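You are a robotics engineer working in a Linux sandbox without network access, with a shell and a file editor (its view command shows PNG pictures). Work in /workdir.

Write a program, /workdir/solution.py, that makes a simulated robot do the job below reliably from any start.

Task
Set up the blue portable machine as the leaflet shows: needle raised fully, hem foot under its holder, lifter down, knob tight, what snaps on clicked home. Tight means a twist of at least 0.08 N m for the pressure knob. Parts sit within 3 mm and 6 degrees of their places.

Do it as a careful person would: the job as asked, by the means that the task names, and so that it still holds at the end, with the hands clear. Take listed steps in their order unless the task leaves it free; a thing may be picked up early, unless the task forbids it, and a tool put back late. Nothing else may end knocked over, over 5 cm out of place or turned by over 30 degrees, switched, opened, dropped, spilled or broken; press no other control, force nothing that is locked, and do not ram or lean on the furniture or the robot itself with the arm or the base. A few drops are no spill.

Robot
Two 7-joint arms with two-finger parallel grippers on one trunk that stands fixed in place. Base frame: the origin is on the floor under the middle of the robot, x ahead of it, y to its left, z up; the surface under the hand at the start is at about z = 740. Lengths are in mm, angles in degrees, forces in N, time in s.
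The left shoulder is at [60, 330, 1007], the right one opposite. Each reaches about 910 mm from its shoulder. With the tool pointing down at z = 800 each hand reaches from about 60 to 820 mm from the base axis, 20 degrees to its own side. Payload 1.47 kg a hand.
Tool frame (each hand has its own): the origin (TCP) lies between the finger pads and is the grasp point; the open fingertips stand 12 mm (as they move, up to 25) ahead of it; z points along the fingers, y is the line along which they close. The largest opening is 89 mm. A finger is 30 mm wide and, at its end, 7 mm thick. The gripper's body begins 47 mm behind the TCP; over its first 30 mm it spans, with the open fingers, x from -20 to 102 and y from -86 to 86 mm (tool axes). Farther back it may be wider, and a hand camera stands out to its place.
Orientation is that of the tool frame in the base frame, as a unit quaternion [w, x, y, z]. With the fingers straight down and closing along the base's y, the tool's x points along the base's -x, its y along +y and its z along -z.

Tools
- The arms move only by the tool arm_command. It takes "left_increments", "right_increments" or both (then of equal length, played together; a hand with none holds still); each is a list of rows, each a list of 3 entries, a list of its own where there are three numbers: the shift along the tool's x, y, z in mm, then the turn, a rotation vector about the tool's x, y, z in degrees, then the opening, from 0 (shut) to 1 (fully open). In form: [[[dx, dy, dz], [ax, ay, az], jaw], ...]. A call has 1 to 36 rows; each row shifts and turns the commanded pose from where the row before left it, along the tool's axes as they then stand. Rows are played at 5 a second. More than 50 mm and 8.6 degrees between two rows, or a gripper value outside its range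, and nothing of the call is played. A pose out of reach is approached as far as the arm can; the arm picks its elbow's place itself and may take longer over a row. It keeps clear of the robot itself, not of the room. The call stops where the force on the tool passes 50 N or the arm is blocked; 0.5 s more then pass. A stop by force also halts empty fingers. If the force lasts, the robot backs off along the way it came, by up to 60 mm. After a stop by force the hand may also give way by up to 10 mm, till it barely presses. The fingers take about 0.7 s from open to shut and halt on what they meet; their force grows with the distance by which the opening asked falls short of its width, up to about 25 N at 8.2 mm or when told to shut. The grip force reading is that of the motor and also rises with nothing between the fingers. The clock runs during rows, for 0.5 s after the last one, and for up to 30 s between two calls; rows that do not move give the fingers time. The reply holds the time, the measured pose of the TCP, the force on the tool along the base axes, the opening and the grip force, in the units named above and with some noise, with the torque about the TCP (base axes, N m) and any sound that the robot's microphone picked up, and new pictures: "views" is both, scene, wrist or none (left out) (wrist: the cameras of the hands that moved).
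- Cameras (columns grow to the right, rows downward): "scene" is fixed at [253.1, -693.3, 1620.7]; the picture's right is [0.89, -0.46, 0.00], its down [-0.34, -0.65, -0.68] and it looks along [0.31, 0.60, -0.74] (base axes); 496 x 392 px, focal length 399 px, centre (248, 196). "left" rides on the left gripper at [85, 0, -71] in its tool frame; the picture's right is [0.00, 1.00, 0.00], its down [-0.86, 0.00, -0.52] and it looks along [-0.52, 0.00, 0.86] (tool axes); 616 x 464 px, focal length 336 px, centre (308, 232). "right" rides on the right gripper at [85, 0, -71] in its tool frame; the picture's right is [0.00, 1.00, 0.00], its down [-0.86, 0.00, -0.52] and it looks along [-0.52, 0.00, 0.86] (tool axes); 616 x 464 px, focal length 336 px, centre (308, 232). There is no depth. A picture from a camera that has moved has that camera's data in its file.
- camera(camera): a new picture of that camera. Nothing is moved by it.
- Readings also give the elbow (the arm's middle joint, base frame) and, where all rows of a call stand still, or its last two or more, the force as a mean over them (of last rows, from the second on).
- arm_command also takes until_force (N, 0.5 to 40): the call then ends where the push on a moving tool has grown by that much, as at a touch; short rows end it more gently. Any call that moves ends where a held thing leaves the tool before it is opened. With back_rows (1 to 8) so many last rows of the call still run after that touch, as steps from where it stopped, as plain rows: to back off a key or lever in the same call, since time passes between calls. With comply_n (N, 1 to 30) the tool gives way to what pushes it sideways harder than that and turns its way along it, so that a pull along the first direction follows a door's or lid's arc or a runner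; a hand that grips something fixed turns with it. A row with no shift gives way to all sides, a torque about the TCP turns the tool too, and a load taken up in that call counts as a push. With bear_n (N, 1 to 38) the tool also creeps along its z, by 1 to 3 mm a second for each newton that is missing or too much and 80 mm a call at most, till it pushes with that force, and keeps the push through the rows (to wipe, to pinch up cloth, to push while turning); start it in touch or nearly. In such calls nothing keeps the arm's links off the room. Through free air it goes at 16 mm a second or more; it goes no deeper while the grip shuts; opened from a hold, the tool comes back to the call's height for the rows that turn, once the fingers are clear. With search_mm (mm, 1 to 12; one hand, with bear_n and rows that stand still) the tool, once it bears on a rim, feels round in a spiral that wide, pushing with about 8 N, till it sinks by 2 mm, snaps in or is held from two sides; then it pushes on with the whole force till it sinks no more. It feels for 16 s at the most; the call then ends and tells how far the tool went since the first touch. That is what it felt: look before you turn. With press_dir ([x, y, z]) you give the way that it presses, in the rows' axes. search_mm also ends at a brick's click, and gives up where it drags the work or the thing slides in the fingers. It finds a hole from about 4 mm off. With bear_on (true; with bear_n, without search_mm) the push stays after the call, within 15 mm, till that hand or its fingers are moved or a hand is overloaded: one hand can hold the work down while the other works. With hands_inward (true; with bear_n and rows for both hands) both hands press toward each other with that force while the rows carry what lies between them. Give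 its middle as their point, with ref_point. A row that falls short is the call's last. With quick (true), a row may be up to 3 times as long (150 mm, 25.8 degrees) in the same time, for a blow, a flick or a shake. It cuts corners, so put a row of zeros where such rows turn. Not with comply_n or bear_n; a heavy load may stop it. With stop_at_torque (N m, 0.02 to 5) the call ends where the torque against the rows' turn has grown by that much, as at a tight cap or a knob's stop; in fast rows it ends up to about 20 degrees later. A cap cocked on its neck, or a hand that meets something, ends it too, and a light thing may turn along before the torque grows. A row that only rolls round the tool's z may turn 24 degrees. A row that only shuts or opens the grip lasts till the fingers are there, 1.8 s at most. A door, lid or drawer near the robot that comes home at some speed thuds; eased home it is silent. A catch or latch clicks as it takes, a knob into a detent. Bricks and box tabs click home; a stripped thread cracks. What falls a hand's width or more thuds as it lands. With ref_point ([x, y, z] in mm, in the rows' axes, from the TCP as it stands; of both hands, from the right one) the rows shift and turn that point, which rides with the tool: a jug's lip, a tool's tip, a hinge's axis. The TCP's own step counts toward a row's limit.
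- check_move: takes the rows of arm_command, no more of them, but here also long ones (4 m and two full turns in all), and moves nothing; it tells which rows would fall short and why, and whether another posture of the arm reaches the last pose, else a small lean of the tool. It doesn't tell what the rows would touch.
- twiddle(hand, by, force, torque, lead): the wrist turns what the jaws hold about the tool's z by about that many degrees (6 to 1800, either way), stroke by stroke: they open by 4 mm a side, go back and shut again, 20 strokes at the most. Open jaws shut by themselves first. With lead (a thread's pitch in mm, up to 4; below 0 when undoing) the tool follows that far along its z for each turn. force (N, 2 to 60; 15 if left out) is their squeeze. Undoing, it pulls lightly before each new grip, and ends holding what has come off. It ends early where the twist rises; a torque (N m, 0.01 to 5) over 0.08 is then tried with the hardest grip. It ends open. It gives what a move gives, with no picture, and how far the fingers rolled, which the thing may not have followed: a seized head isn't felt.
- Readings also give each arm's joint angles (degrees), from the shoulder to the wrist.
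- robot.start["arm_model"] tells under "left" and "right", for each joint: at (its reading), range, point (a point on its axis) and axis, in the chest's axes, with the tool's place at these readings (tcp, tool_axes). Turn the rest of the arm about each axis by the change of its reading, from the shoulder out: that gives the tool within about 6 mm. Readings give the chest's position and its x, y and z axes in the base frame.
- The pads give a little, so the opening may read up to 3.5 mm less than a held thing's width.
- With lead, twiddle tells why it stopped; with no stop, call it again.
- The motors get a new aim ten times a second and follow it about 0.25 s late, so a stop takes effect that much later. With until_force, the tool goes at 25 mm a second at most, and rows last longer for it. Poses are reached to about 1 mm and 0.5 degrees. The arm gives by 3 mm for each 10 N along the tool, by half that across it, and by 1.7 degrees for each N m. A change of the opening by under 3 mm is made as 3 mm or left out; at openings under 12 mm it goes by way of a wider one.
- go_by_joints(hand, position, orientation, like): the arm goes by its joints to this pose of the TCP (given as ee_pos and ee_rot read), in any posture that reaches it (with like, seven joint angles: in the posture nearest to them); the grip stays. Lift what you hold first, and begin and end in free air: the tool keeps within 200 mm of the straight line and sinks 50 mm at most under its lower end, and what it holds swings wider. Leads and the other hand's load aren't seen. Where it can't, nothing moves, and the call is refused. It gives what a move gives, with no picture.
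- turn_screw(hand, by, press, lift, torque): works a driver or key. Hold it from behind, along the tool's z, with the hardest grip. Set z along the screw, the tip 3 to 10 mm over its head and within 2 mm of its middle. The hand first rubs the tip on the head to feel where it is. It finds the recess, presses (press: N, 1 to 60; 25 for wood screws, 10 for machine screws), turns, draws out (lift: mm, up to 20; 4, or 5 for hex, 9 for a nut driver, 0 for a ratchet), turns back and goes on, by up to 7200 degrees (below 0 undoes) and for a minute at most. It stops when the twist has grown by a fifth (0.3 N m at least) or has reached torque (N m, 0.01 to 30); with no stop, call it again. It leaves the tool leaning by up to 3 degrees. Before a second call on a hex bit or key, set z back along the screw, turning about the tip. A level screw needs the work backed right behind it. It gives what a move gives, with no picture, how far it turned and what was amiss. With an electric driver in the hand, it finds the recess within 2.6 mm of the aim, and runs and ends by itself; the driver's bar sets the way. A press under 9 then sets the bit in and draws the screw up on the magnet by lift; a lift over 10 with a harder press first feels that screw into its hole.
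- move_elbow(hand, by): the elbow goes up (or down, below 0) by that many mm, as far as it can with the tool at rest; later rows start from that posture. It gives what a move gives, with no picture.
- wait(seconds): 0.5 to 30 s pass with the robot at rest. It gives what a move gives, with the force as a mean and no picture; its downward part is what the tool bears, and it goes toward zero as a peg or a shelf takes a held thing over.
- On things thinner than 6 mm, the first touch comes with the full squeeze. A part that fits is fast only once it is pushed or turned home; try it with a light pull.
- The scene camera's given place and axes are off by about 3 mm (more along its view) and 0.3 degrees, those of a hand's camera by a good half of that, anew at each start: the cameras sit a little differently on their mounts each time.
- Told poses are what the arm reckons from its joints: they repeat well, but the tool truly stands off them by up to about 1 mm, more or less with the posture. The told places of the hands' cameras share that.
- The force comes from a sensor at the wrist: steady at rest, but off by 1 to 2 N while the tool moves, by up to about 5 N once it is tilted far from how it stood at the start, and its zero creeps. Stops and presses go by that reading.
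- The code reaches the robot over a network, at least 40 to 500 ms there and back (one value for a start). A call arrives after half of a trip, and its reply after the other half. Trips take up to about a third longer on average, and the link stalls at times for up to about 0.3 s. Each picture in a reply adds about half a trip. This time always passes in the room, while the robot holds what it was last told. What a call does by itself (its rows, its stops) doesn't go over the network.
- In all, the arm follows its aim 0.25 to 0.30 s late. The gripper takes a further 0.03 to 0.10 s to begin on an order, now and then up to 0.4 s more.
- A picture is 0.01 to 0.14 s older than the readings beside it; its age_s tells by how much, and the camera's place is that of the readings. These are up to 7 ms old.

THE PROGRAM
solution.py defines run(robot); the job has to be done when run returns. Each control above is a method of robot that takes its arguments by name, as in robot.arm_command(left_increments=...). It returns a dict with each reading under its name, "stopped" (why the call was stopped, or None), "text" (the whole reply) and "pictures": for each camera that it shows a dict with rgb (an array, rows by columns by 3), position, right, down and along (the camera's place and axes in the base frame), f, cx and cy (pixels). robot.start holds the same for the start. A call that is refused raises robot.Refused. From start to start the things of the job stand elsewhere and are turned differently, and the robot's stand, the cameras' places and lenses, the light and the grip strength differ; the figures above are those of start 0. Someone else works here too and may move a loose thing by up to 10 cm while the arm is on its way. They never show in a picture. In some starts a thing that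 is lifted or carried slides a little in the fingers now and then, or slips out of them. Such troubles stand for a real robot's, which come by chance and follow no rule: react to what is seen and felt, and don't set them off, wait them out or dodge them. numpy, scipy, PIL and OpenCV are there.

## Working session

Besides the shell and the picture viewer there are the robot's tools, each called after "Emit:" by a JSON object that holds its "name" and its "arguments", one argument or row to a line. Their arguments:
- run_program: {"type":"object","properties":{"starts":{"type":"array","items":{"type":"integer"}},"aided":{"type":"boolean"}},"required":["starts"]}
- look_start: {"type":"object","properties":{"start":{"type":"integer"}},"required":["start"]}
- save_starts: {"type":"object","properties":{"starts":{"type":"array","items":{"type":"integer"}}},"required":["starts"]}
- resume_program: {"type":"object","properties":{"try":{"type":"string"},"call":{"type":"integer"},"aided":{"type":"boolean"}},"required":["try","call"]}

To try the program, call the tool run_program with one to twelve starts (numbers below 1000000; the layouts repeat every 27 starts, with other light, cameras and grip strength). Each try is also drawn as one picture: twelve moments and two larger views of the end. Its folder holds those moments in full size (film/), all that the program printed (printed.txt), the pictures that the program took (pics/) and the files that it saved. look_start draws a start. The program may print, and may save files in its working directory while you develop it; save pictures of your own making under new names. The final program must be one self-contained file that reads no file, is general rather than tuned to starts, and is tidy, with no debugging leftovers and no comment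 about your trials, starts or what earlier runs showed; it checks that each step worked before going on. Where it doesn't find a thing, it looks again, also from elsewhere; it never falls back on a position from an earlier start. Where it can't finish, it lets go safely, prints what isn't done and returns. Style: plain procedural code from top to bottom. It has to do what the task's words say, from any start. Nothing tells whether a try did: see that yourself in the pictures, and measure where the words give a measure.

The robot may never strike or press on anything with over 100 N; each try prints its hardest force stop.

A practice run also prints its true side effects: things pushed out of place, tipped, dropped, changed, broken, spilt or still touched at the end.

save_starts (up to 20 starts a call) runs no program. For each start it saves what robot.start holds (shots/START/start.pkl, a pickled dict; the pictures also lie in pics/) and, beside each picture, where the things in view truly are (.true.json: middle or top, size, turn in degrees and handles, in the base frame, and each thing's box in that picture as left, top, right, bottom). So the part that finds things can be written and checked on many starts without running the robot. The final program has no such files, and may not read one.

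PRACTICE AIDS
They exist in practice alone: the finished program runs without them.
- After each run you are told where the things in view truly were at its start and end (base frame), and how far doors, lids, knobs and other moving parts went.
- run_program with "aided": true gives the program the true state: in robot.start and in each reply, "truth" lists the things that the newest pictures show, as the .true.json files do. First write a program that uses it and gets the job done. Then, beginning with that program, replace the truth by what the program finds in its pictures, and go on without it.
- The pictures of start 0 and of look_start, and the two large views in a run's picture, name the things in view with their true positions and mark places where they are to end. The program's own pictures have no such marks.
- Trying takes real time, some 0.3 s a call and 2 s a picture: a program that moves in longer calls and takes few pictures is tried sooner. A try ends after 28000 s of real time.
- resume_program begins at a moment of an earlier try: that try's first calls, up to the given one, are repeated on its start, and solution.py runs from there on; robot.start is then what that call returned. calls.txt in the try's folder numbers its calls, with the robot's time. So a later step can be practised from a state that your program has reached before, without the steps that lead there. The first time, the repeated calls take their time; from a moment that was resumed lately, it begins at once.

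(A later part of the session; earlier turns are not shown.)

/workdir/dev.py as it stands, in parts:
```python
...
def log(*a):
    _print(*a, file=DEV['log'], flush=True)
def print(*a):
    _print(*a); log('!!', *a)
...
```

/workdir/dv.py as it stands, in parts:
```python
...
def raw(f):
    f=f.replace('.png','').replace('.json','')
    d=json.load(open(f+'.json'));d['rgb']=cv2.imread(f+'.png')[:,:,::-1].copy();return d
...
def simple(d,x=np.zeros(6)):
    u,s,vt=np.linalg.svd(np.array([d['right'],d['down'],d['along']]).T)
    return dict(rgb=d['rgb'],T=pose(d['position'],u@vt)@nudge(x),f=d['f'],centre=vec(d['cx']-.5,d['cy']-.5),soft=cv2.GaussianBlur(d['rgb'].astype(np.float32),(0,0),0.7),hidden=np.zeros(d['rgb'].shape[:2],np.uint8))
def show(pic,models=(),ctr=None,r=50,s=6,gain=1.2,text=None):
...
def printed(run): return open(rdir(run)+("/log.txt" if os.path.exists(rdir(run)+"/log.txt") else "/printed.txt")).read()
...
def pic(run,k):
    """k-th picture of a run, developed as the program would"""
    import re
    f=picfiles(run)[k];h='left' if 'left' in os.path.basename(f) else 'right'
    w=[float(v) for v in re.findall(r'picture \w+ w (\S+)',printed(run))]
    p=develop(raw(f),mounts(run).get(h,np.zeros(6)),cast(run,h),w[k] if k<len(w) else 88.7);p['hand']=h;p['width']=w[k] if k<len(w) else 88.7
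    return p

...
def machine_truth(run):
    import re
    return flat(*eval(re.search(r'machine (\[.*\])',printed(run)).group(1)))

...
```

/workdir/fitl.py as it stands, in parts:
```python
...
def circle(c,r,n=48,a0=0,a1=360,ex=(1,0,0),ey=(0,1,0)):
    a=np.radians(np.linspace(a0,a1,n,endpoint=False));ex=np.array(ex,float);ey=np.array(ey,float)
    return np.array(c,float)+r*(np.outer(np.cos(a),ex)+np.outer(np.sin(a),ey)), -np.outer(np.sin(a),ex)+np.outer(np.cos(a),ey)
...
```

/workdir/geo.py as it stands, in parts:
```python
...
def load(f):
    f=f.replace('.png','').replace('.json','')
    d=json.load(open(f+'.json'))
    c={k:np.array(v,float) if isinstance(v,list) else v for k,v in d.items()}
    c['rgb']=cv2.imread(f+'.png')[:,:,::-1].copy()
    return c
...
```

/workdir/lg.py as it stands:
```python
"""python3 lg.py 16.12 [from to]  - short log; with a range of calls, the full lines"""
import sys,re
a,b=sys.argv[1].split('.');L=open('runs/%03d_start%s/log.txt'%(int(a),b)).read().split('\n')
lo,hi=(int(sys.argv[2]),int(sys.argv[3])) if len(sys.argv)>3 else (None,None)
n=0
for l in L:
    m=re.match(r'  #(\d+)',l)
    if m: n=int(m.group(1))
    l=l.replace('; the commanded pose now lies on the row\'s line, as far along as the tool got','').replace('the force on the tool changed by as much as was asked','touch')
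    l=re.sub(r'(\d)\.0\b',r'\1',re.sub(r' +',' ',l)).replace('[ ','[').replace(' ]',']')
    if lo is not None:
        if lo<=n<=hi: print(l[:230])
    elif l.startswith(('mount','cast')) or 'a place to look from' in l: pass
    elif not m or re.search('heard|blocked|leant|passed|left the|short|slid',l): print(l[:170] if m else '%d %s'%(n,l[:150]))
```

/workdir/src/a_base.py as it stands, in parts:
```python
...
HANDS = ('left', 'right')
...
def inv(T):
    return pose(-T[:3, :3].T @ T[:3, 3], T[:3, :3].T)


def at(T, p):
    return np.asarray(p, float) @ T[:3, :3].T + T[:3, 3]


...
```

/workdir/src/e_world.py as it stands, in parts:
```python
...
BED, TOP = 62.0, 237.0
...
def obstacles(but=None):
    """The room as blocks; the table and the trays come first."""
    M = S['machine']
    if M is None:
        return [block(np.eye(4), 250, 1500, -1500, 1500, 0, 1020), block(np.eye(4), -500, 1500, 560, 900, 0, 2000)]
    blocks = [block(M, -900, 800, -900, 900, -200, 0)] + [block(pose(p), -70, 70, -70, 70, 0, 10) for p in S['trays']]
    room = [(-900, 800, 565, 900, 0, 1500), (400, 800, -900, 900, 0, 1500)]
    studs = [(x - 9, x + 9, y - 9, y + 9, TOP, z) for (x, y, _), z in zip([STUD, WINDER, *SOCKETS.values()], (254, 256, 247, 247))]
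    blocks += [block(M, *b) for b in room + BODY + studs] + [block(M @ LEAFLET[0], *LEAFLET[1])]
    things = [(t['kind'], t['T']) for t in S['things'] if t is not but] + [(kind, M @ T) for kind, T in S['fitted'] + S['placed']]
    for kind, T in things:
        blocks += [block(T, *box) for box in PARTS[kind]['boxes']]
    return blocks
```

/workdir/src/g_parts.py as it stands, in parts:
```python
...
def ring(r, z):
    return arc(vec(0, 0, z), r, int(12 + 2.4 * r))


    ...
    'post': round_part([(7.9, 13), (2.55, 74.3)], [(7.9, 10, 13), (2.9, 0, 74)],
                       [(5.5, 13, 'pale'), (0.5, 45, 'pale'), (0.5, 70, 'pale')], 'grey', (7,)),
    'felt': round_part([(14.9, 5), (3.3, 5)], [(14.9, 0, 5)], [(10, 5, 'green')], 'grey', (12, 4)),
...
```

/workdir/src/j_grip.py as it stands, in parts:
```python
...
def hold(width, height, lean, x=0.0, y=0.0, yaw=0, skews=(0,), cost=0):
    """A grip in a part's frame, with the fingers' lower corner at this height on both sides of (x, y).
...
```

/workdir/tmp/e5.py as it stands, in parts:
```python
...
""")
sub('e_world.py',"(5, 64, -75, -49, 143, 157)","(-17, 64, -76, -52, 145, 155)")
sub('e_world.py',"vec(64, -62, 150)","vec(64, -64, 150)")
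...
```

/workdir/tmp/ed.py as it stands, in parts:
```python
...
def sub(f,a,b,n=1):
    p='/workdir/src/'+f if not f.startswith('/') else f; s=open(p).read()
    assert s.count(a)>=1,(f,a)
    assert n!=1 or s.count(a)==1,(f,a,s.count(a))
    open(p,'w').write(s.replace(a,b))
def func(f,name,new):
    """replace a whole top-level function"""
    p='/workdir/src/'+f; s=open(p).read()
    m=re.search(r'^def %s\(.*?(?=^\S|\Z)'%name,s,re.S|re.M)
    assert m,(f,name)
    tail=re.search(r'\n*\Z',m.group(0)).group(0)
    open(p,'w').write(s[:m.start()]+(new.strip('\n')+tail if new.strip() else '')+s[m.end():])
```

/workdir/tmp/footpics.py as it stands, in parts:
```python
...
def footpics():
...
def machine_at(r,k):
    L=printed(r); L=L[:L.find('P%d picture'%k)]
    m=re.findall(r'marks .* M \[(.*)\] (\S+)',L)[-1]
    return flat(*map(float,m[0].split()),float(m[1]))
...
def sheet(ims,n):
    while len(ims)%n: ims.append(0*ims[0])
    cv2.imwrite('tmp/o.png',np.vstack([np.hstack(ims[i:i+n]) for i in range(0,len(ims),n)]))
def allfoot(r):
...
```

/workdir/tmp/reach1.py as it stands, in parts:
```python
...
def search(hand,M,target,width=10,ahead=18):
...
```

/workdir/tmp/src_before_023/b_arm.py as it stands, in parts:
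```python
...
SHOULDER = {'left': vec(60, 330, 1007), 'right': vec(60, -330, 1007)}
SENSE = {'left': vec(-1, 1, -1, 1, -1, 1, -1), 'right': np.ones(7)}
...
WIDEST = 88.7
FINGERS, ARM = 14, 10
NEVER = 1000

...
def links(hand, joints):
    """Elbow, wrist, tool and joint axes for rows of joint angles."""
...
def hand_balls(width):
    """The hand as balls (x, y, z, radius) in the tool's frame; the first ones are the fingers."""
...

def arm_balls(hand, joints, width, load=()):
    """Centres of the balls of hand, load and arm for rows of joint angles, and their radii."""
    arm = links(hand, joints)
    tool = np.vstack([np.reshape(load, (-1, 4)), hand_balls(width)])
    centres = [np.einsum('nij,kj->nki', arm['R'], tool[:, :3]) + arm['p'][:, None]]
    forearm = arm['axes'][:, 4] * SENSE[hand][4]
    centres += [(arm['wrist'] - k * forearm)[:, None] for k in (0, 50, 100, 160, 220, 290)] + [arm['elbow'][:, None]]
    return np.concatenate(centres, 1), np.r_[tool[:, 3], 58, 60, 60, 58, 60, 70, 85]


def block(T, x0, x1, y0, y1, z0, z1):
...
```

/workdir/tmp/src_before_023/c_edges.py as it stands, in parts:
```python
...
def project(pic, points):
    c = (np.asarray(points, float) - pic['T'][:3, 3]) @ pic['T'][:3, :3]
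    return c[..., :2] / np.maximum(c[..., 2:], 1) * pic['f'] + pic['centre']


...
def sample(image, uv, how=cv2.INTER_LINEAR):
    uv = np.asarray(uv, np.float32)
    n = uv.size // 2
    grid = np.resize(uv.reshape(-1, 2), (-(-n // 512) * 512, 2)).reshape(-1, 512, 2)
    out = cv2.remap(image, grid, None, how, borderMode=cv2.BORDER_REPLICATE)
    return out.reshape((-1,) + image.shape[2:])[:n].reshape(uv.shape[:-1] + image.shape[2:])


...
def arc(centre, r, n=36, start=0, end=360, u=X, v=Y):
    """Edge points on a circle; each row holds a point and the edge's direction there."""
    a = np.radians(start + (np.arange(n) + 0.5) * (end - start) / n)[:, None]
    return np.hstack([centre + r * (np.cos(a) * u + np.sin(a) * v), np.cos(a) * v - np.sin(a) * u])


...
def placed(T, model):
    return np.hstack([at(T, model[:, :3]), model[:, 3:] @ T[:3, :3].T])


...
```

View /workdir/runs/032_start1/film.png

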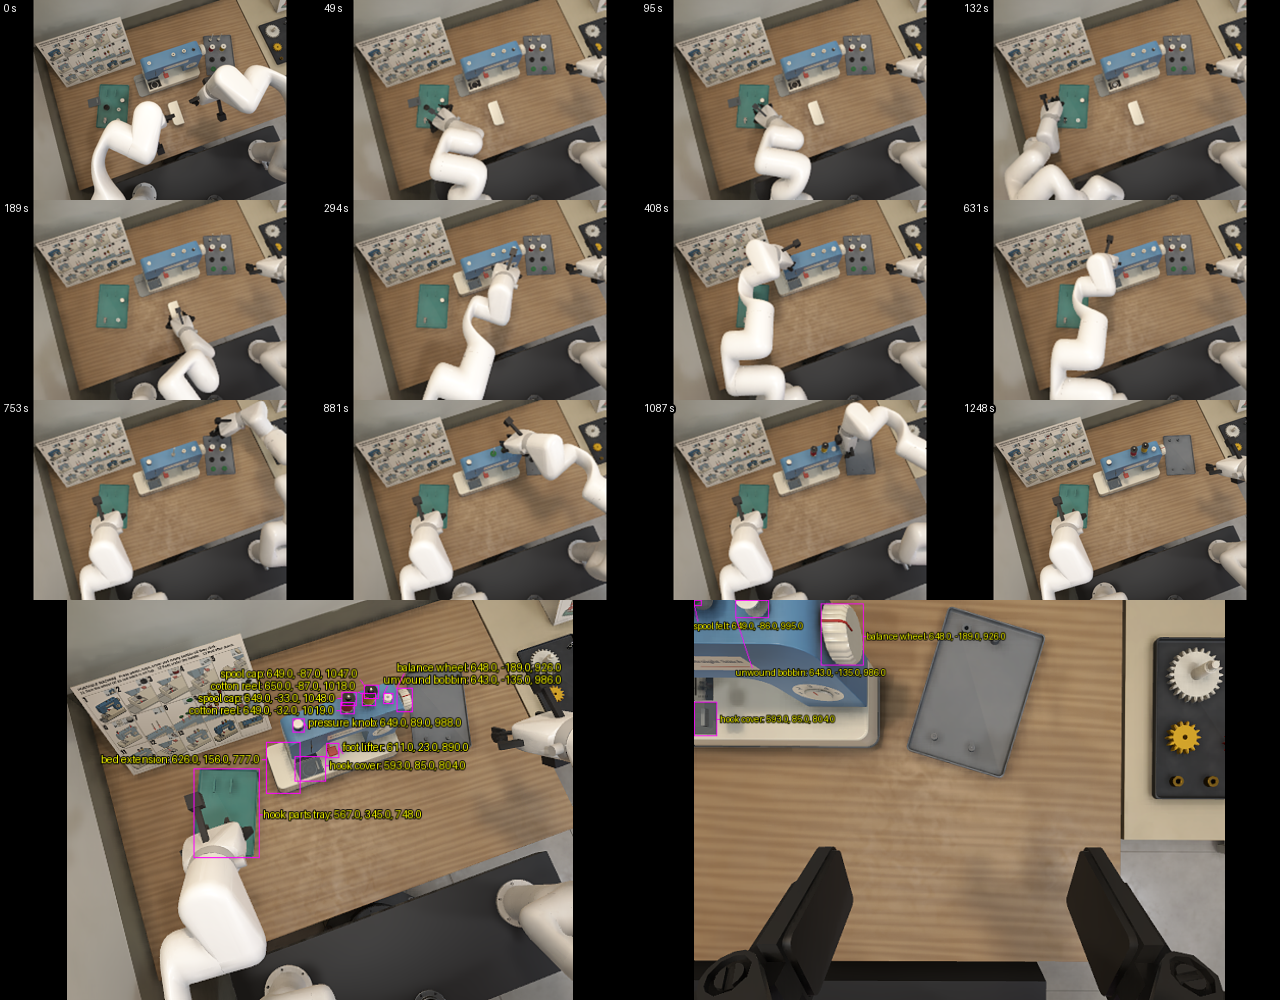

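```bash
cd /workdir && ls shots | head -40 | tr '\n' ' '; python3 - <<'E'
from dv import *
import re
ims=[]
for n in (1,15,2,3,8,13):
    d=raw(glob.glob('runs/032_start%d/pics/000_scene.png'%n)[0]) if glob.glob('runs/032_start%d/pics/000_scene.png'%n) else raw('shots/%d/pics/000_scene.png'%n)
    p=simple(d); M=machine_truth('32.%d'%n)
    xs=np.arange(1100,-200,-3.);ys=np.arange(900,300,-3.)
    g=np.stack(np.broadcast_arrays(xs[:,None],ys[None,:],740.),-1)
    im=sample(p['rgb'],project(p,g))[:,:,::-1].copy()
    for y,c in ((M[1,3]+565,(0,0,255)),(600,(0,255,0)),(700,(0,255,0)),(800,(0,255,0))):
        j=int((900-y)/3); im[::6,j]=c
    cv2.putText(im,'%d y%d'%(n,M[1,3]),(3,14),0,0.5,(0,255,255),1)
    ims.append(cv2.resize(im,None,fx=1.5,fy=1.5))
cv2.imwrite('tmp/o.png',np.hstack(ims))
E
```

```text
0 1 10 11 12 13 14 15 16 17 18 19 2 3 4 5 6 7 8 9 
```

View /workdir/tmp/o.png

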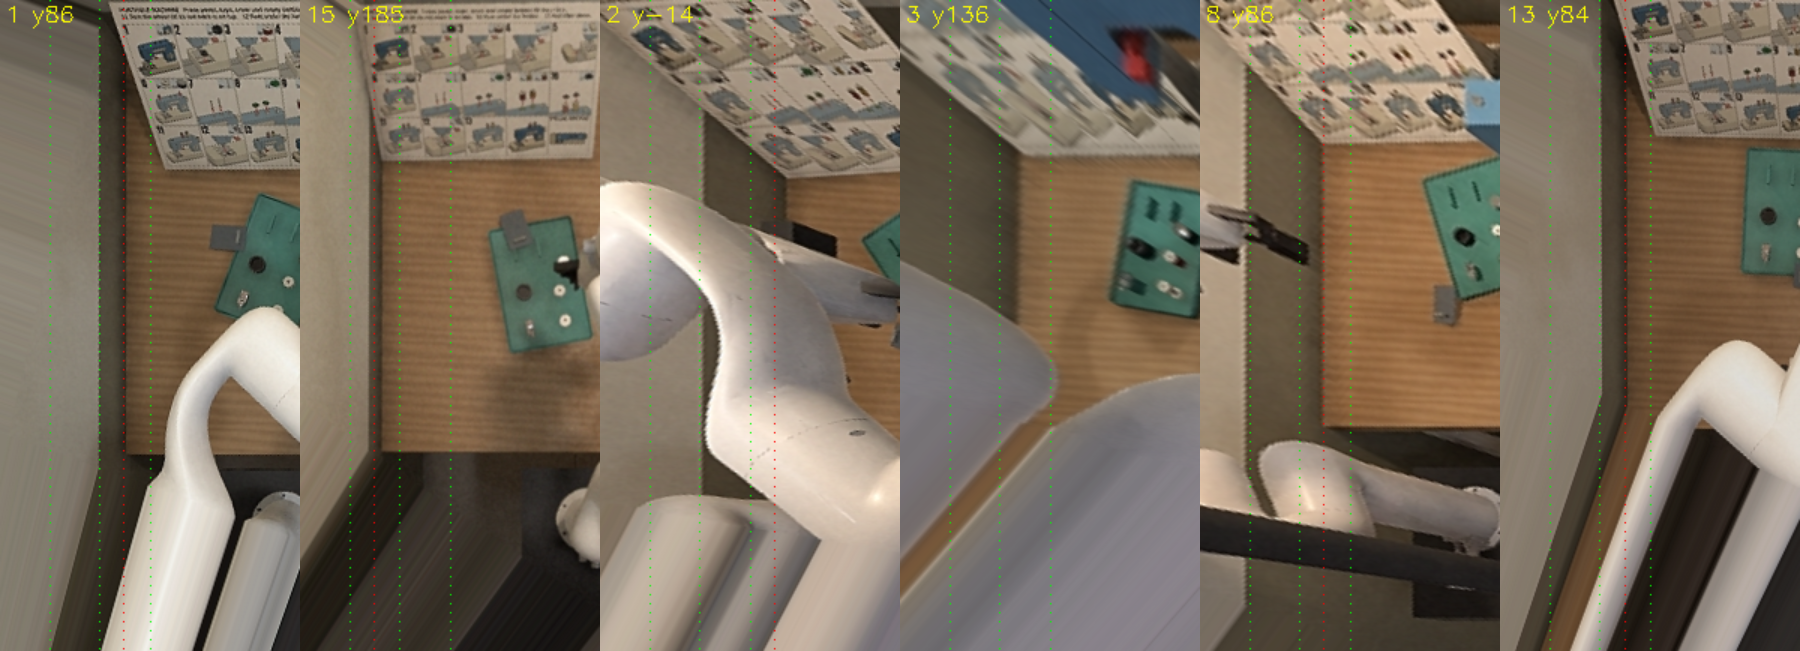

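```bash
cd /workdir && python3 - <<'E'
from dv import *
import re
ims=[]
for n in (0,1,4,5,7,12):
    st=pickle.load(open('shots/%d/start.pkl'%n,'rb'))
    d=st['pictures']['scene']; p=simple(d)
    im=cv2.resize(p['rgb'][:,:,::-1],None,fx=1.25,fy=1.25,interpolation=cv2.INTER_CUBIC)
    for h in HANDS:
        c,r=arm_balls(h,np.array(st[h+'_joint angles']),88)
        for q,rr in list(zip(c[0],r))[-10:]:
            z=at(inv(p['T']),q)[2]
            if z<150: continue
            uv=project(p,q)*1.25; cv2.circle(im,tuple(uv.astype(int)),int(1.25*p['f']*rr/np.sqrt(z*z-rr*rr)),(0,0,255),1,cv2.LINE_AA)
        a=links(h,np.array(st[h+'_joint angles']))
        for o,k in (('elbow',3),('wrist',5)):
            u=project(p,np.array([a[o][0],a[o][0]+100*a['axes'][0,k]*SENSE[h][k]]))*1.25
            cv2.arrowedLine(im,tuple(u[0].astype(int)),tuple(u[1].astype(int)),(255,0,0),1,cv2.LINE_AA)
    ims.append(im)
cv2.imwrite('tmp/o.png',np.vstack([np.hstack(ims[:3]),np.hstack(ims[3:])]))
E
```

```text
(no output)
```

View /workdir/tmp/o.png

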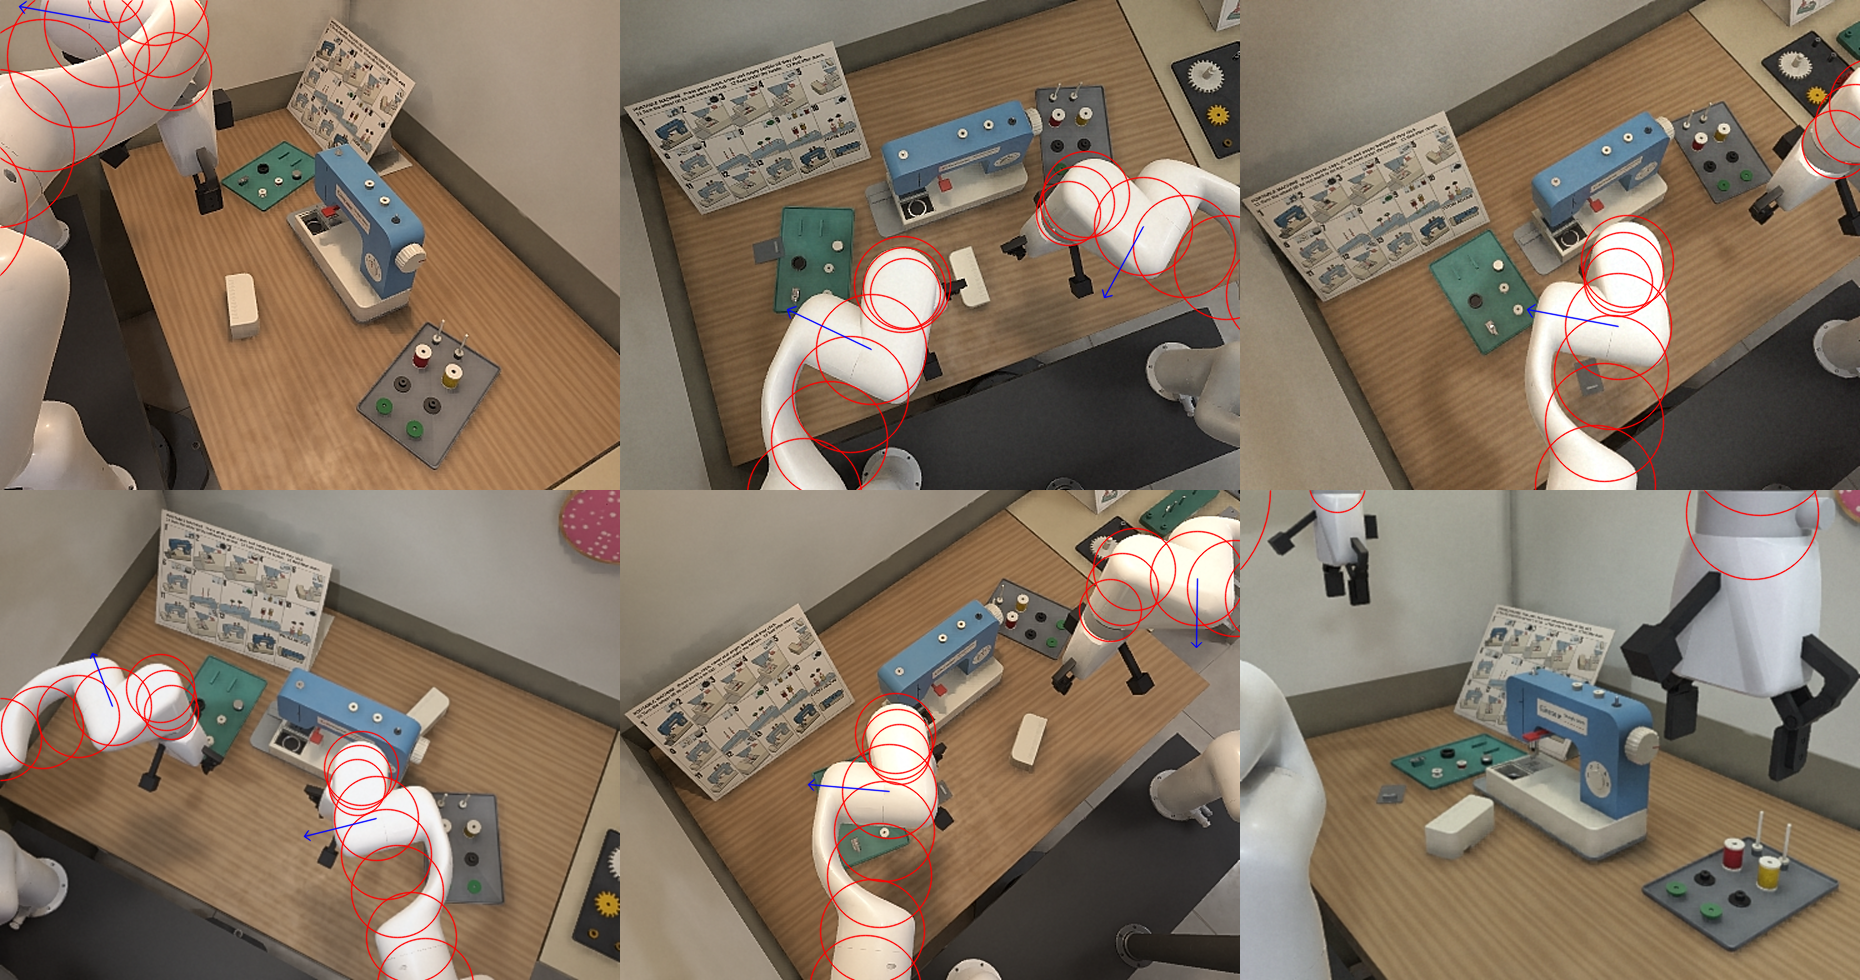

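```bash
cd /workdir && python3 - <<'E'
import sys; sys.path.insert(0,'tmp')
from ed import *
func('b_arm.py','arm_balls','''
def arm_balls(hand, joints, width, load=()):
    """Centres of the balls of hand, load and arm for rows of joint angles, and their radii."""
    arm = links(hand, joints)
    tool = np.vstack([np.reshape(load, (-1, 4)), hand_balls(width)])
    centres = [np.einsum('nij,kj->nki', arm['R'], tool[:, :3]) + arm['p'][:, None]]
    forward, bulge = arm['axes'][:, 4] * SENSE[hand][4], arm['axes'][:, 5] * np.sign(SHOULDER[hand][1])
    centres += [(arm['wrist'] - back * forward + aside * bulge)[:, None] for back, aside, _ in FOREARM] + [arm['elbow'][:, None]]
    return np.concatenate(centres, 1), np.r_[tool[:, 3], FOREARM[:, 2], 92]
''')
sub('b_arm.py',"FINGERS, ARM = 14, 10\n","FOREARM = np.array([(0, 0, 58), (0, 55, 46), (60, 62, 38), (115, 40, 42), (160, 10, 54), (220, 0, 60), (290, 0, 78)])\nFINGERS, ARM = 14, 10\n")
sub('e_world.py',"(-900, 800, 565, 900, 0, 1500)","(-900, 800, 555, 900, 0, 1500)")
sub('g_parts.py',"(0.5, 45, 'pale'), (0.5, 70, 'pale')","(0.5, 45, 'pale grey'), (0.5, 73, 'pale')")
E
for r in 30.4 30.6 30.7 30.12 32.0 32.16 32.8 32.13 32.14; do echo "-- $r"; python3 lg.py $r 0 9999 | sed -n '/===== fit hem foot/,$p' | sed -n '/begin_at the place of the hem foot.*cost/,$p' | grep -m1 -B22 "foot offset\|Trying" | grep -v "picture\|travel\|begin_at" | tail -13 | cut -c1-130; done
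```

```text
-- 30.4
-- 30.6
-- 30.7
-- 30.12
-- 32.0
held moved [0.1 0. -0.4 -0. 0.1 -0.] 0.91
marks [-0. -0.2 -0. -0.1] 0.78 M [643.1 35.6 740.] -0.19
 #744 t1165 r [659.5 35.9 828.5] F [-0.5 -0.6 0.4] tz -0.01 w 10.8 
 #745 t1166 r [659.4 36. 828.6] F [-0.5 -0.6 0.3] tz 0.00 w 10.8 
 #746 t1167 r [660.3 35.6 827.1] F [-0.5 -0.7 0.4] tz -0.00 w 10.8 
 #747 t1168 r [659.4 36. 827.7] F [-0.6 -0.6 0.4] tz -0.01 w 10.8 
 #748 t1170 r [671. 34.7 828.3] F [-2.4 -0.8 1.1] tz 0.00 w 10.8 until_force=3 
 #749 t1172 r [671. 34.4 828.1] F [-1.4 -0.7 0.3] tz -0.01 w 10.8 until_force=3 stopped in row 2 (right hand): touch
 #750 t1173 r [671.6 34.4 828.4] F [-0.9 0.2 1.2] tz 0.00 w 15.2 
 #751 t1175 r [642.1 36.2 832.9] F [-0.6 -1.1 0.9] tz 0.00 w 15.2 
 #752 t1176 r [612.6 33. 849.5] F [-0.3 -0.8 0.5] tz 0.01 w 15.2 
 #753 t1177 r [612.7 33.2 849.8] F [-0.4 -0.8 0.4] tz -0.01 w 15.2 
foot offset [-1. -1. 0. 0. 0. 0.]
-- 32.16
held moved [-0.1 0. -0.3 -0. 0.1 -0.] 0.84
marks [-0.7 0.1 0.2 -0.1] 0.75 M [642.5 36.4 740.2] -0.03
 #797 t1333 r [658.6 36.3 828.] F [1. -0.8 0.4] tz 0.03 w 10.8 
 #798 t1334 r [658.6 36.5 828.3] F [0.9 -0.6 0.3] tz 0.03 w 10.8 
 #799 t1336 r [658.5 36.4 828.1] F [0.9 -0.6 0.4] tz 0.04 w 10.8 
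 #800 t1337 r [659.4 35.8 827.1] F [0.8 -0.5 0.5] tz 0.03 w 10.8 
 #801 t1339 r [670.9 36.8 829.] F [0.9 -0.8 0.3] tz 0.03 w 10.8 until_force=3 
 #802 t1340 r [670.3 37.3 826.9] F [0.7 -0.4 0.7] tz 0.03 w 10.8 until_force=3 
 #803 t1342 r [670.3 37.2 826.8] F [0.8 -0.5 0.5] tz 0.03 w 15.5 
 #804 t1344 r [640.7 35.6 833.8] F [0.9 -0.8 0.3] tz 0.02 w 15.5 
 #805 t1345 r [612.4 33.8 850.3] F [0.7 -0.8 0.5] tz 0.03 w 15.5 
 #806 t1346 r [612.8 34.1 850.6] F [0.7 -0.7 0.4] tz 0.03 w 15.5 
foot offset [-0.5 1. 0. 0. 0. 0.]
-- 32.8
 #826 t1339 l [612.8 86.6 851.1] F [0.1 -0.1 -0.2] tz -0.01 w 10.8 
held moved [-0.3 0. -0.3 0. 0.1 -0.] 0.62
marks [2.6 -1. 0.6 0.4] 0.90 M [644.4 85.8 740.6] 0.60
 #828 t1341 l [643.9 86.4 834.3] F [-0.2 -0.2 -0.2] tz -0.01 w 10.8 
 #829 t1342 l [643.7 86.2 834.5] F [-0.2 -0.3 -0.1] tz -0.01 w 10.8 
held moved [-0.2 0. -0.1 0. 0. -0.] 0.82
marks [0.1 0.1 0.4 -0.2] 0.70 M [644.4 86. 740.4] 0.43
 #831 t1344 l [662.3 86.2 828.5] F [-0.1 -0.3 -0.4] tz -0.01 w 10.8 
 #832 t1345 l [662.2 86.1 828.5] F [-0.3 -0.2 -0.4] tz 0.00 w 10.8 
 #833 t1347 l [671. 86.5 828.3] F [-0.7 0.1 0.] tz -0.01 w 10.8 until_force=3 stopped in row 8 (left hand): touch
 #834 t1350 l [645.3 85.4 834.7] F [0.3 0. -0.1] tz -0.01 w 10.8 until_force=10 
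 #835 t1352 l [612.8 86.6 850.1] F [0.1 -0.3 -0.2] tz -0.01 w 10.8 until_force=10 
!! Trying again: something is in the way under the holder
-- 32.13
marks [-0.3 -1.7 0.6 -0.3] 0.81 M [644.1 84.2 740.6] -0.41
 #770 t1469 l [643.2 84.8 834.2] F [0. -1. 0.8] tz -0.02 w 10.8 
 #771 t1470 l [643.1 84.6 834.4] F [0. -1. 0.8] tz -0.02 w 10.8 
held moved [-0.1 0. 0.2 -0. -0. -0.] 0.69
marks [0.3 -0. 0.1 -0.2] 0.77 M [644.4 84.3 740.1] -0.65
 #773 t1473 l [661.8 83.8 827.4] F [0.1 -1.1 0.7] tz -0.02 w 10.8 
 #774 t1474 l [661.6 83.6 827.6] F [0.1 -1. 0.9] tz -0.03 w 10.8 
 #775 t1476 l [662.1 84.4 827.4] F [0.1 -0.8 0.6] tz -0.02 w 10.8 
 #776 t1477 l [662. 84. 827.4] F [-0.2 -0.9 0.7] tz -0.01 w 10.8 
 #777 t1480 l [671. 83.8 827.9] F [-0.9 -1. 0.9] tz -0.02 w 10.8 until_force=3 stopped in row 8 (left hand): touch
 #778 t1482 l [642.8 84. 834.] F [0. -0.6 0.8] tz -0.02 w 10.8 until_force=10 
 #779 t1485 l [616.4 85.4 849.8] F [0.2 -0.7 0.5] tz -0.01 w 10.8 until_force=10 
!! Trying again: something is in the way under the holder
-- 32.14
marks [0.4 0.1 0.2 0.] 0.76 M [643.5 84.5 740.2] 0.35
 #813 t1252 l [660.1 84.7 828.4] F [-0.9 -0.1 0.4] tz 0.07 w 10.9 
 #814 t1253 l [660.6 84.2 829.] F [-0.7 -0.3 0.2] tz 0.06 w 10.9 
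 #815 t1254 l [660.6 84.2 828.8] F [-0.7 -0.2 0.3] tz 0.07 w 10.9 
 #816 t1255 l [660.6 84.2 828.8] F [-0.6 -0.2 0.4] tz 0.07 w 10.9 
 #817 t1258 l [671.9 86.5 827.7] F [-2.1 1.3 -0.1] tz 0.07 w 10.9 until_force=3 
 #818 t1259 l [671.9 86.7 827.6] F [0.4 -1.6 1.1] tz 0.10 w 10.9 
 #819 t1260 l [671.9 86.7 827.4] F [1. -1.7 3.1] tz 0.11 w 10.9 until_force=3 
 #820 t1261 l [671. 87.3 825.3] F [-0.9 -0.3 0.3] tz 0.07 w 15.2 
 #821 t1263 l [642.8 84.4 834.7] F [-0.7 -0.3 0.2] tz 0.07 w 15.2 
 #822 t1264 l [613.8 87.8 851.9] F [-0.3 -0.2 0.4] tz 0.07 w 15.2 
 #823 t1265 l [614.3 88.2 851.8] F [-0.6 -0.2 0.4] tz 0.07 w 15.2 
foot offset [-0.5 2.5 0. 0. 0. 2.]
```

```bash
cd /workdir && ls start0 start0/pics; python3 - <<'E'
import json,glob
for f in glob.glob('start0/pics/*.true.json')+glob.glob('shots/0/pics/*scene*.true.json'):
    for t in json.load(open(f)): print(f[-20:],json.dumps(t)[:330])
E
cat tmp/footpics.py | head -50
```

```text
start0:
pics

start0/pics:
000_left.json
000_left.png
000_right.json
000_right.png
000_scene.json
000_scene.png
/000_scene.true.json "time_s"
/000_scene.true.json "things"
from dv import *
import re
def footpics():
    out=[]
    for d in sorted(glob.glob('runs/0[2-9][0-9]_*')):
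        if not os.path.exists(d+'/log.txt'): continue
        r='%d.%s'%(int(d[5:8]),d.split('start')[1])
        L=open(d+'/log.txt').read()
        i=L.find('fit hem foot')
        if i<0 or int(d[5:8])<25: continue
        L=L[i:]; j=L.find('=====',10); L=L[:j] if j>0 else L
        lines=L.split('\n')
        for k,l in enumerate(lines):
            m=re.search(r'P(\d+) picture',l)
            if m:
                tag=lines[k+1].split(' ')[0]
                out.append((r,int(m.group(1)),tag,lines[k+1],lines[k+2]))
    return out
def machine_at(r,k):
    L=printed(r); L=L[:L.find('P%d picture'%k)]
    m=re.findall(r'marks .* M \[(.*)\] (\S+)',L)[-1]
    return flat(*map(float,m[0].split()),float(m[1]))
def rect(p,P,models=(),z=1.2,hx=26,hy=13,text=''):
    xs=np.arange(hx,-hx,-0.1); ys=np.arange(hy,-hy,-0.1)
    grid=np.stack(np.broadcast_arrays(xs[:,None],ys[None,:],z),-1)
    im=sample(p['rgb'],project(p,at(P,grid)),cv2.INTER_CUBIC)[:,:,::-1]
    im=np.clip(255*(im/255.*1.3)**0.75,0,255).astype(np.uint8).copy()
    for m in models:
        for x,y,_ in at(inv(P),on_level(p,project(p,m[:,:3]),P[2,3]+z)): cv2.circle(im,(int((hy-y)*10),int((hx-x)*10)),1,(0,255,0),-1)
    cv2.putText(im,text,(2,14),0,0.5,(0,255,255),1)
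    return im
def sheet(ims,n):
    while len(ims)%n: ims.append(0*ims[0])
    cv2.imwrite('tmp/o.png',np.vstack([np.hstack(ims[i:i+n]) for i in range(0,len(ims),n)]))
def allfoot(r):
    L=printed(r); i=L.find('fit hem foot'); L=L[i:]; j=L.find('=====',10); L=L[:j]
    lines=L.split('\n'); ims=[]
    for k,l in enumerate(lines):
        m=re.search(r'#(\d+) P(\d+) picture',l)
        if not m: continue
        n=int(m.group(2)); p=pic(r,n); lean=np.degrees(np.arccos(-p['tool'][2,2]))
        if lines[k+1].startswith('held') and lean>60:
            P=p['tool']@inv(hold(11,1,lean,2)['G'])
        elif lines[k+1].startswith('foot offset'):
            P=machine_at(r,n)@flat(47,0,BED)
        else: continue
        ims.append(rect(p,P,[placed(P,PARTS['foot']['edges'])],text='%s #%s w%.1f'%(r,m.group(1),p['width'])))
    return ims
```

```bash
cd /workdir && python3 - <<'E'
from dv import *
import re
exec(open('tmp/footpics.py').read())
ims=[]
for r in ('32.0','32.16'):
    L=printed(r); L=L[L.find('fit hem foot'):]
    ks=[int(k) for k in re.findall(r'P(\d+) picture',L)]
    print(r,ks)
    for k in ks[-3:]:
        p=pic(r,k); M=machine_at(r,k+0) if k!=ks[-3] else machine_at(r,k+1)
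        ims.append(show(p,ctr=project(p,at(M,(47,0,BED+12))),r=75,s=4,gain=1.3,text='%s %d'%(r,k)))
sheet(ims,3)
E
```

```text
32.0 [90, 91, 92, 93, 94, 95]
32.16 [93, 94, 95, 96, 97, 98]
```

View /workdir/tmp/o.png

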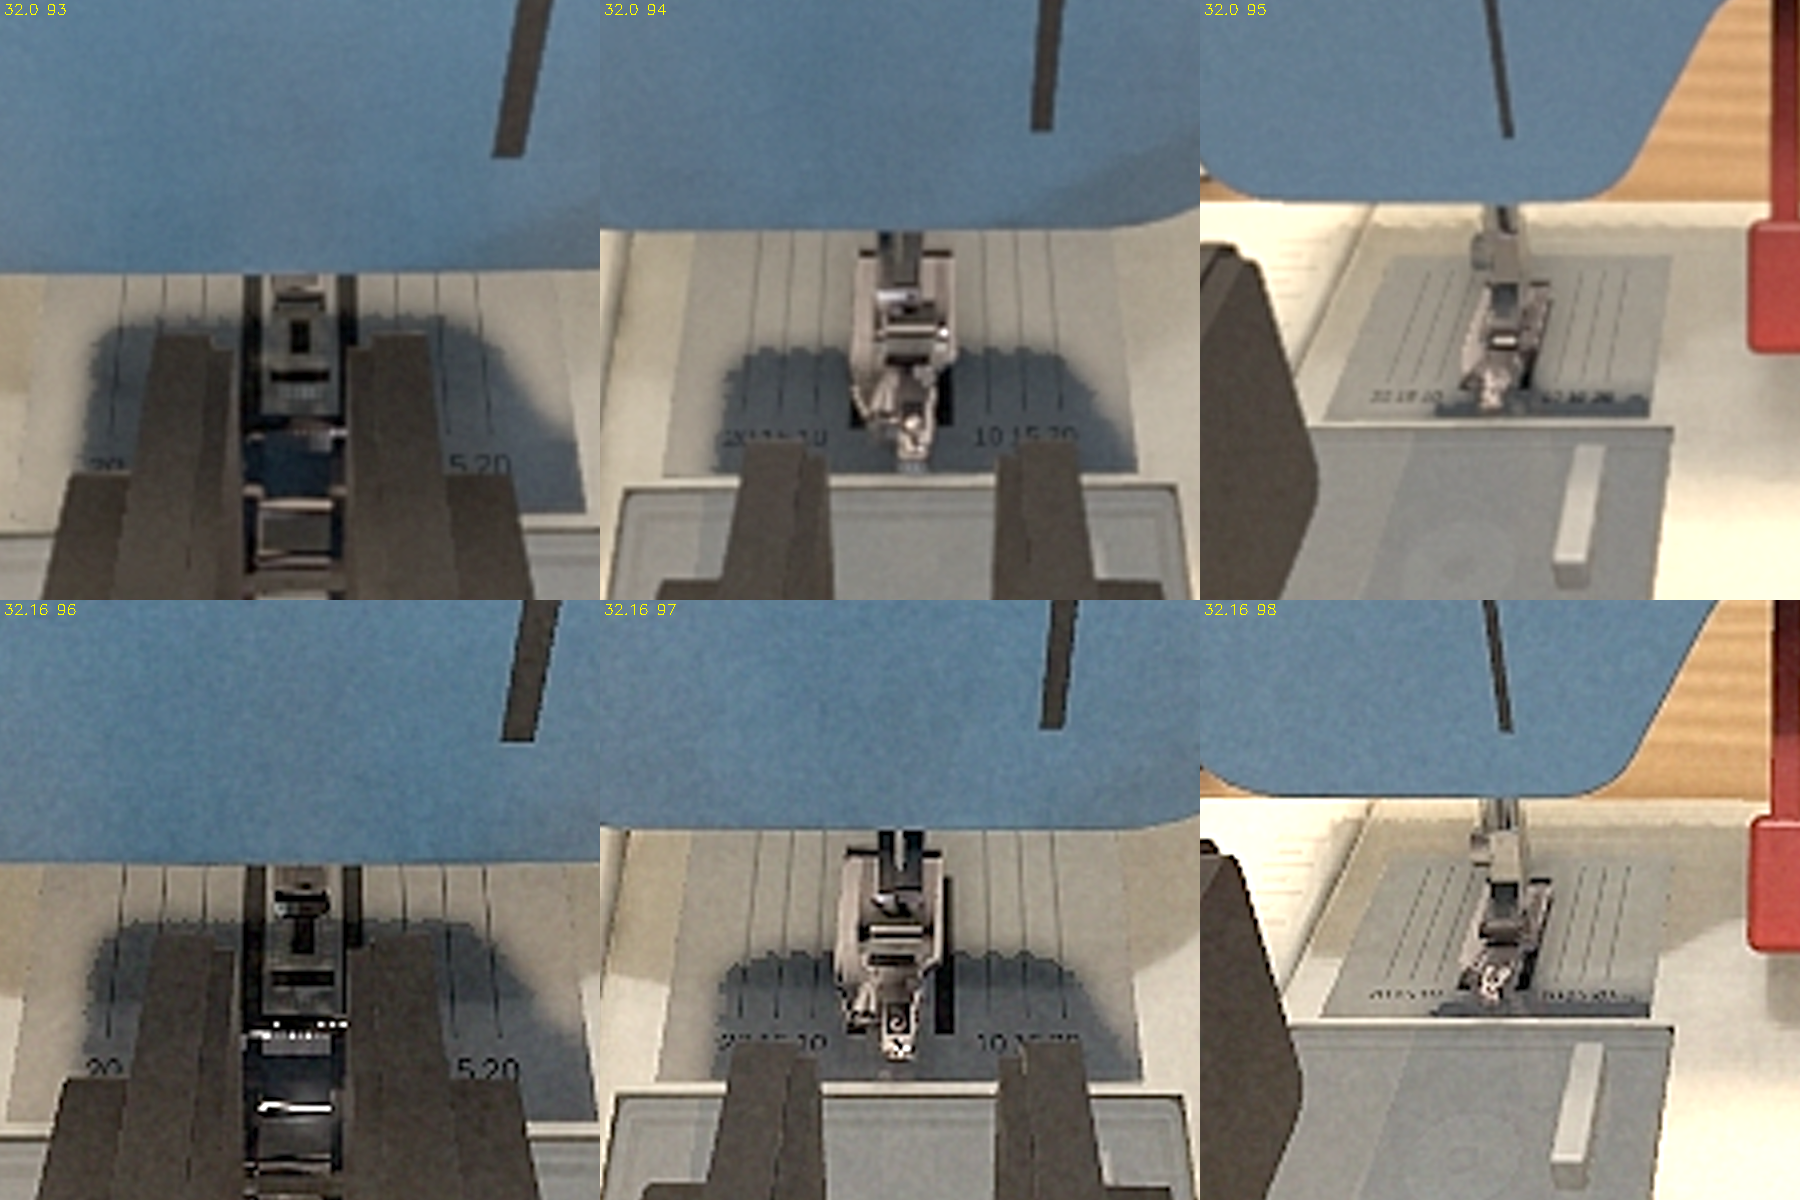

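```bash
cd /workdir && python3 - <<'E'
import json,glob,numpy as np
seen={}
for f in sorted(glob.glob('shots/*/pics/*.true.json'))+sorted(glob.glob('runs/*/truth_*.json')):
    d=json.load(open(f)); d=d['things'] if isinstance(d,dict) else d
    for t in d:
        seen.setdefault(t['name'],[]).append((f,t))
for k,v in seen.items():
    print(k,len(v))
for k in seen:
    if any(w in k for w in ('holder','needle','foot','machine','plate')):
        for f,t in [x for x in seen[k] if 'shots/0/' in x[0] or 'start0' in x[0]][:2] or seen[k][:2]: print(f,json.dumps(t)[:400])
E
```

```text
bobbin case 192
wound bobbin 182
bed extension 192
rolled hem foot 172
spool felt 382
cotton reel 384
hook cover 178
unwound bobbin 173
pressure knob 188
spool post 384
spool cap 383
balance wheel 72
foot lifter 84
brass bush 12
portable machine 22
spool parts tray 9
hook parts tray 51
machine leaflet 3
needle rod 4
foot holder 4
shots/0/pics/000_left.true.json {"name": "rolled hem foot", "centre": [566.0, 304.0, 758.0], "size": [15.0, 37.0, 5.0], "yaw": -69.0, "tilt": 0, "foot_top_z": [756.0, 761.0], "box": [392, 227, 403, 246]}
shots/0/pics/000_right.true.json {"name": "rolled hem foot", "centre": [566.0, 304.0, 758.0], "size": [15.0, 37.0, 5.0], "yaw": -69.0, "tilt": 0, "foot_top_z": [756.0, 761.0], "box": [570, 222, 580, 241]}
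shots/1/pics/000_left.true.json {"name": "foot lifter", "centre": [611.0, 23.0, 890.0], "handles": [[589.0, 21.0, 890.0]], "moves": "turns", "axis": [0.0, -1.0, 0.0], "pivot": [657.0, 26.0, 890.0], "now": 0.1, "shut_open": [0.0, 50.0], "box": [181, 313, 203, 340]}
shots/1/pics/000_right.true.json {"name": "foot lifter", "centre": [611.0, 23.0, 890.0], "handles": [[589.0, 21.0, 890.0]], "moves": "turns", "axis": [0.0, -1.0, 0.0], "pivot": [657.0, 26.0, 890.0], "now": 0.1, "shut_open": [0.0, 50.0], "box": [378, 317, 402, 348]}
runs/013_start1/truth_10.json {"name": "portable machine", "centre": [626.0, 4.0, 866.0], "size": [366.0, 134.0, 253.0], "yaw": -90.0, "tilt": 0, "foot_top_z": [740.0, 993.0]}
runs/013_start1/truth_11.json {"name": "portable machine", "centre": [626.0, 4.0, 866.0], "size": [366.0, 134.0, 253.0], "yaw": -90.0, "tilt": 0, "foot_top_z": [740.0, 993.0]}
runs/013_start1/truth_8.json {"name": "machine leaflet", "centre": [856.0, 355.0, 873.0], "size": [420.0, 193.0, 265.0], "yaw": -90.0, "tilt": 0, "foot_top_z": [740.0, 1005.0]}
runs/013_start1/truth_9.json {"name": "machine leaflet", "centre": [856.0, 355.0, 873.0], "size": [420.0, 193.0, 265.0], "yaw": -90.0, "tilt": 0, "foot_top_z": [740.0, 1005.0]}
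runs/013_start14/truth_10.json {"name": "needle rod", "centre": [687.0, 84.0, 846.0], "moves": "slides", "axis": [0.0, 0.0, 1.0], "now": -0.0, "shut_open": [-1.0, 21.0]}
runs/013_start14/truth_3.json {"name": "needle rod", "centre": [687.0, 84.0, 846.0], "moves": "slides", "axis": [0.0, 0.0, 1.0], "now": -0.0, "shut_open": [-1.0, 21.0]}
runs/013_start14/truth_3.json {"name": "foot holder", "centre": [700.0, 86.0, 841.0], "moves": "slides", "axis": [0.0, 0.0, -1.0], "now": 0.0, "shut_open": [0.0, 9.0]}
runs/013_start3/truth_4.json {"name": "foot holder", "centre": [700.0, 135.0, 841.0], "moves": "slides", "axis": [0.0, 0.0, -1.0], "now": 0.0, "shut_open": [0.0, 9.0]}
```

```bash
cd /workdir && cat > tmp/heldpics.py <<'E'
from dv import *
import re
def heldpics(name,runs=('030','032')):
    out=[]
    for d in sorted(f for r in runs for f in glob.glob('runs/%s_*'%r)):
        r='%d.%s'%(int(d[5:8]),d.split('start')[1])
        for sec in open(d+'/log.txt').read().split('=====')[1:]:
            if name not in sec.split('\n')[0]: continue
            ls=sec.split('\n'); lean=None; new=False
            for k,l in enumerate(ls):
                m=re.match(r'begin_at the (?!place).*lean (\d+)',l)
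                if m: lean=int(m.group(1)); new=True
                m=re.search(r'P(\d+) picture',l)
                if m and ls[k+1].startswith('held'): out.append((r,int(m.group(1)),lean,new,ls[k+1])); new=False
    return out
def sheet(ims,n):
    while len(ims)%n: ims.append(0*ims[0])
    cv2.imwrite('tmp/o.png',np.vstack([np.hstack(ims[i:i+n]) for i in range(0,len(ims),n)]))
E
python3 - <<'E'
exec(open('tmp/heldpics.py').read())
ims=[]
for r,k,lean,new,l in heldpics('spool post'):
    if not new: continue
    p=pic(r,k); L=42 if lean<48 else 54
    P=p['tool']@inv(hold(6,14,L)['G'])
    e=np.vstack([ring(2.55,74.3),arc(13*Z,7.9,60)])
    c=project(p,at(P,40*Z))
    ims.append(show(p,[placed(P,e)],ctr=c,r=40,s=4.5,gain=1.4,text='%s %d L%d'%(r,k,L))[:,90:270])
print(len(ims)); sheet(ims,10)
E
```

```text
24
```

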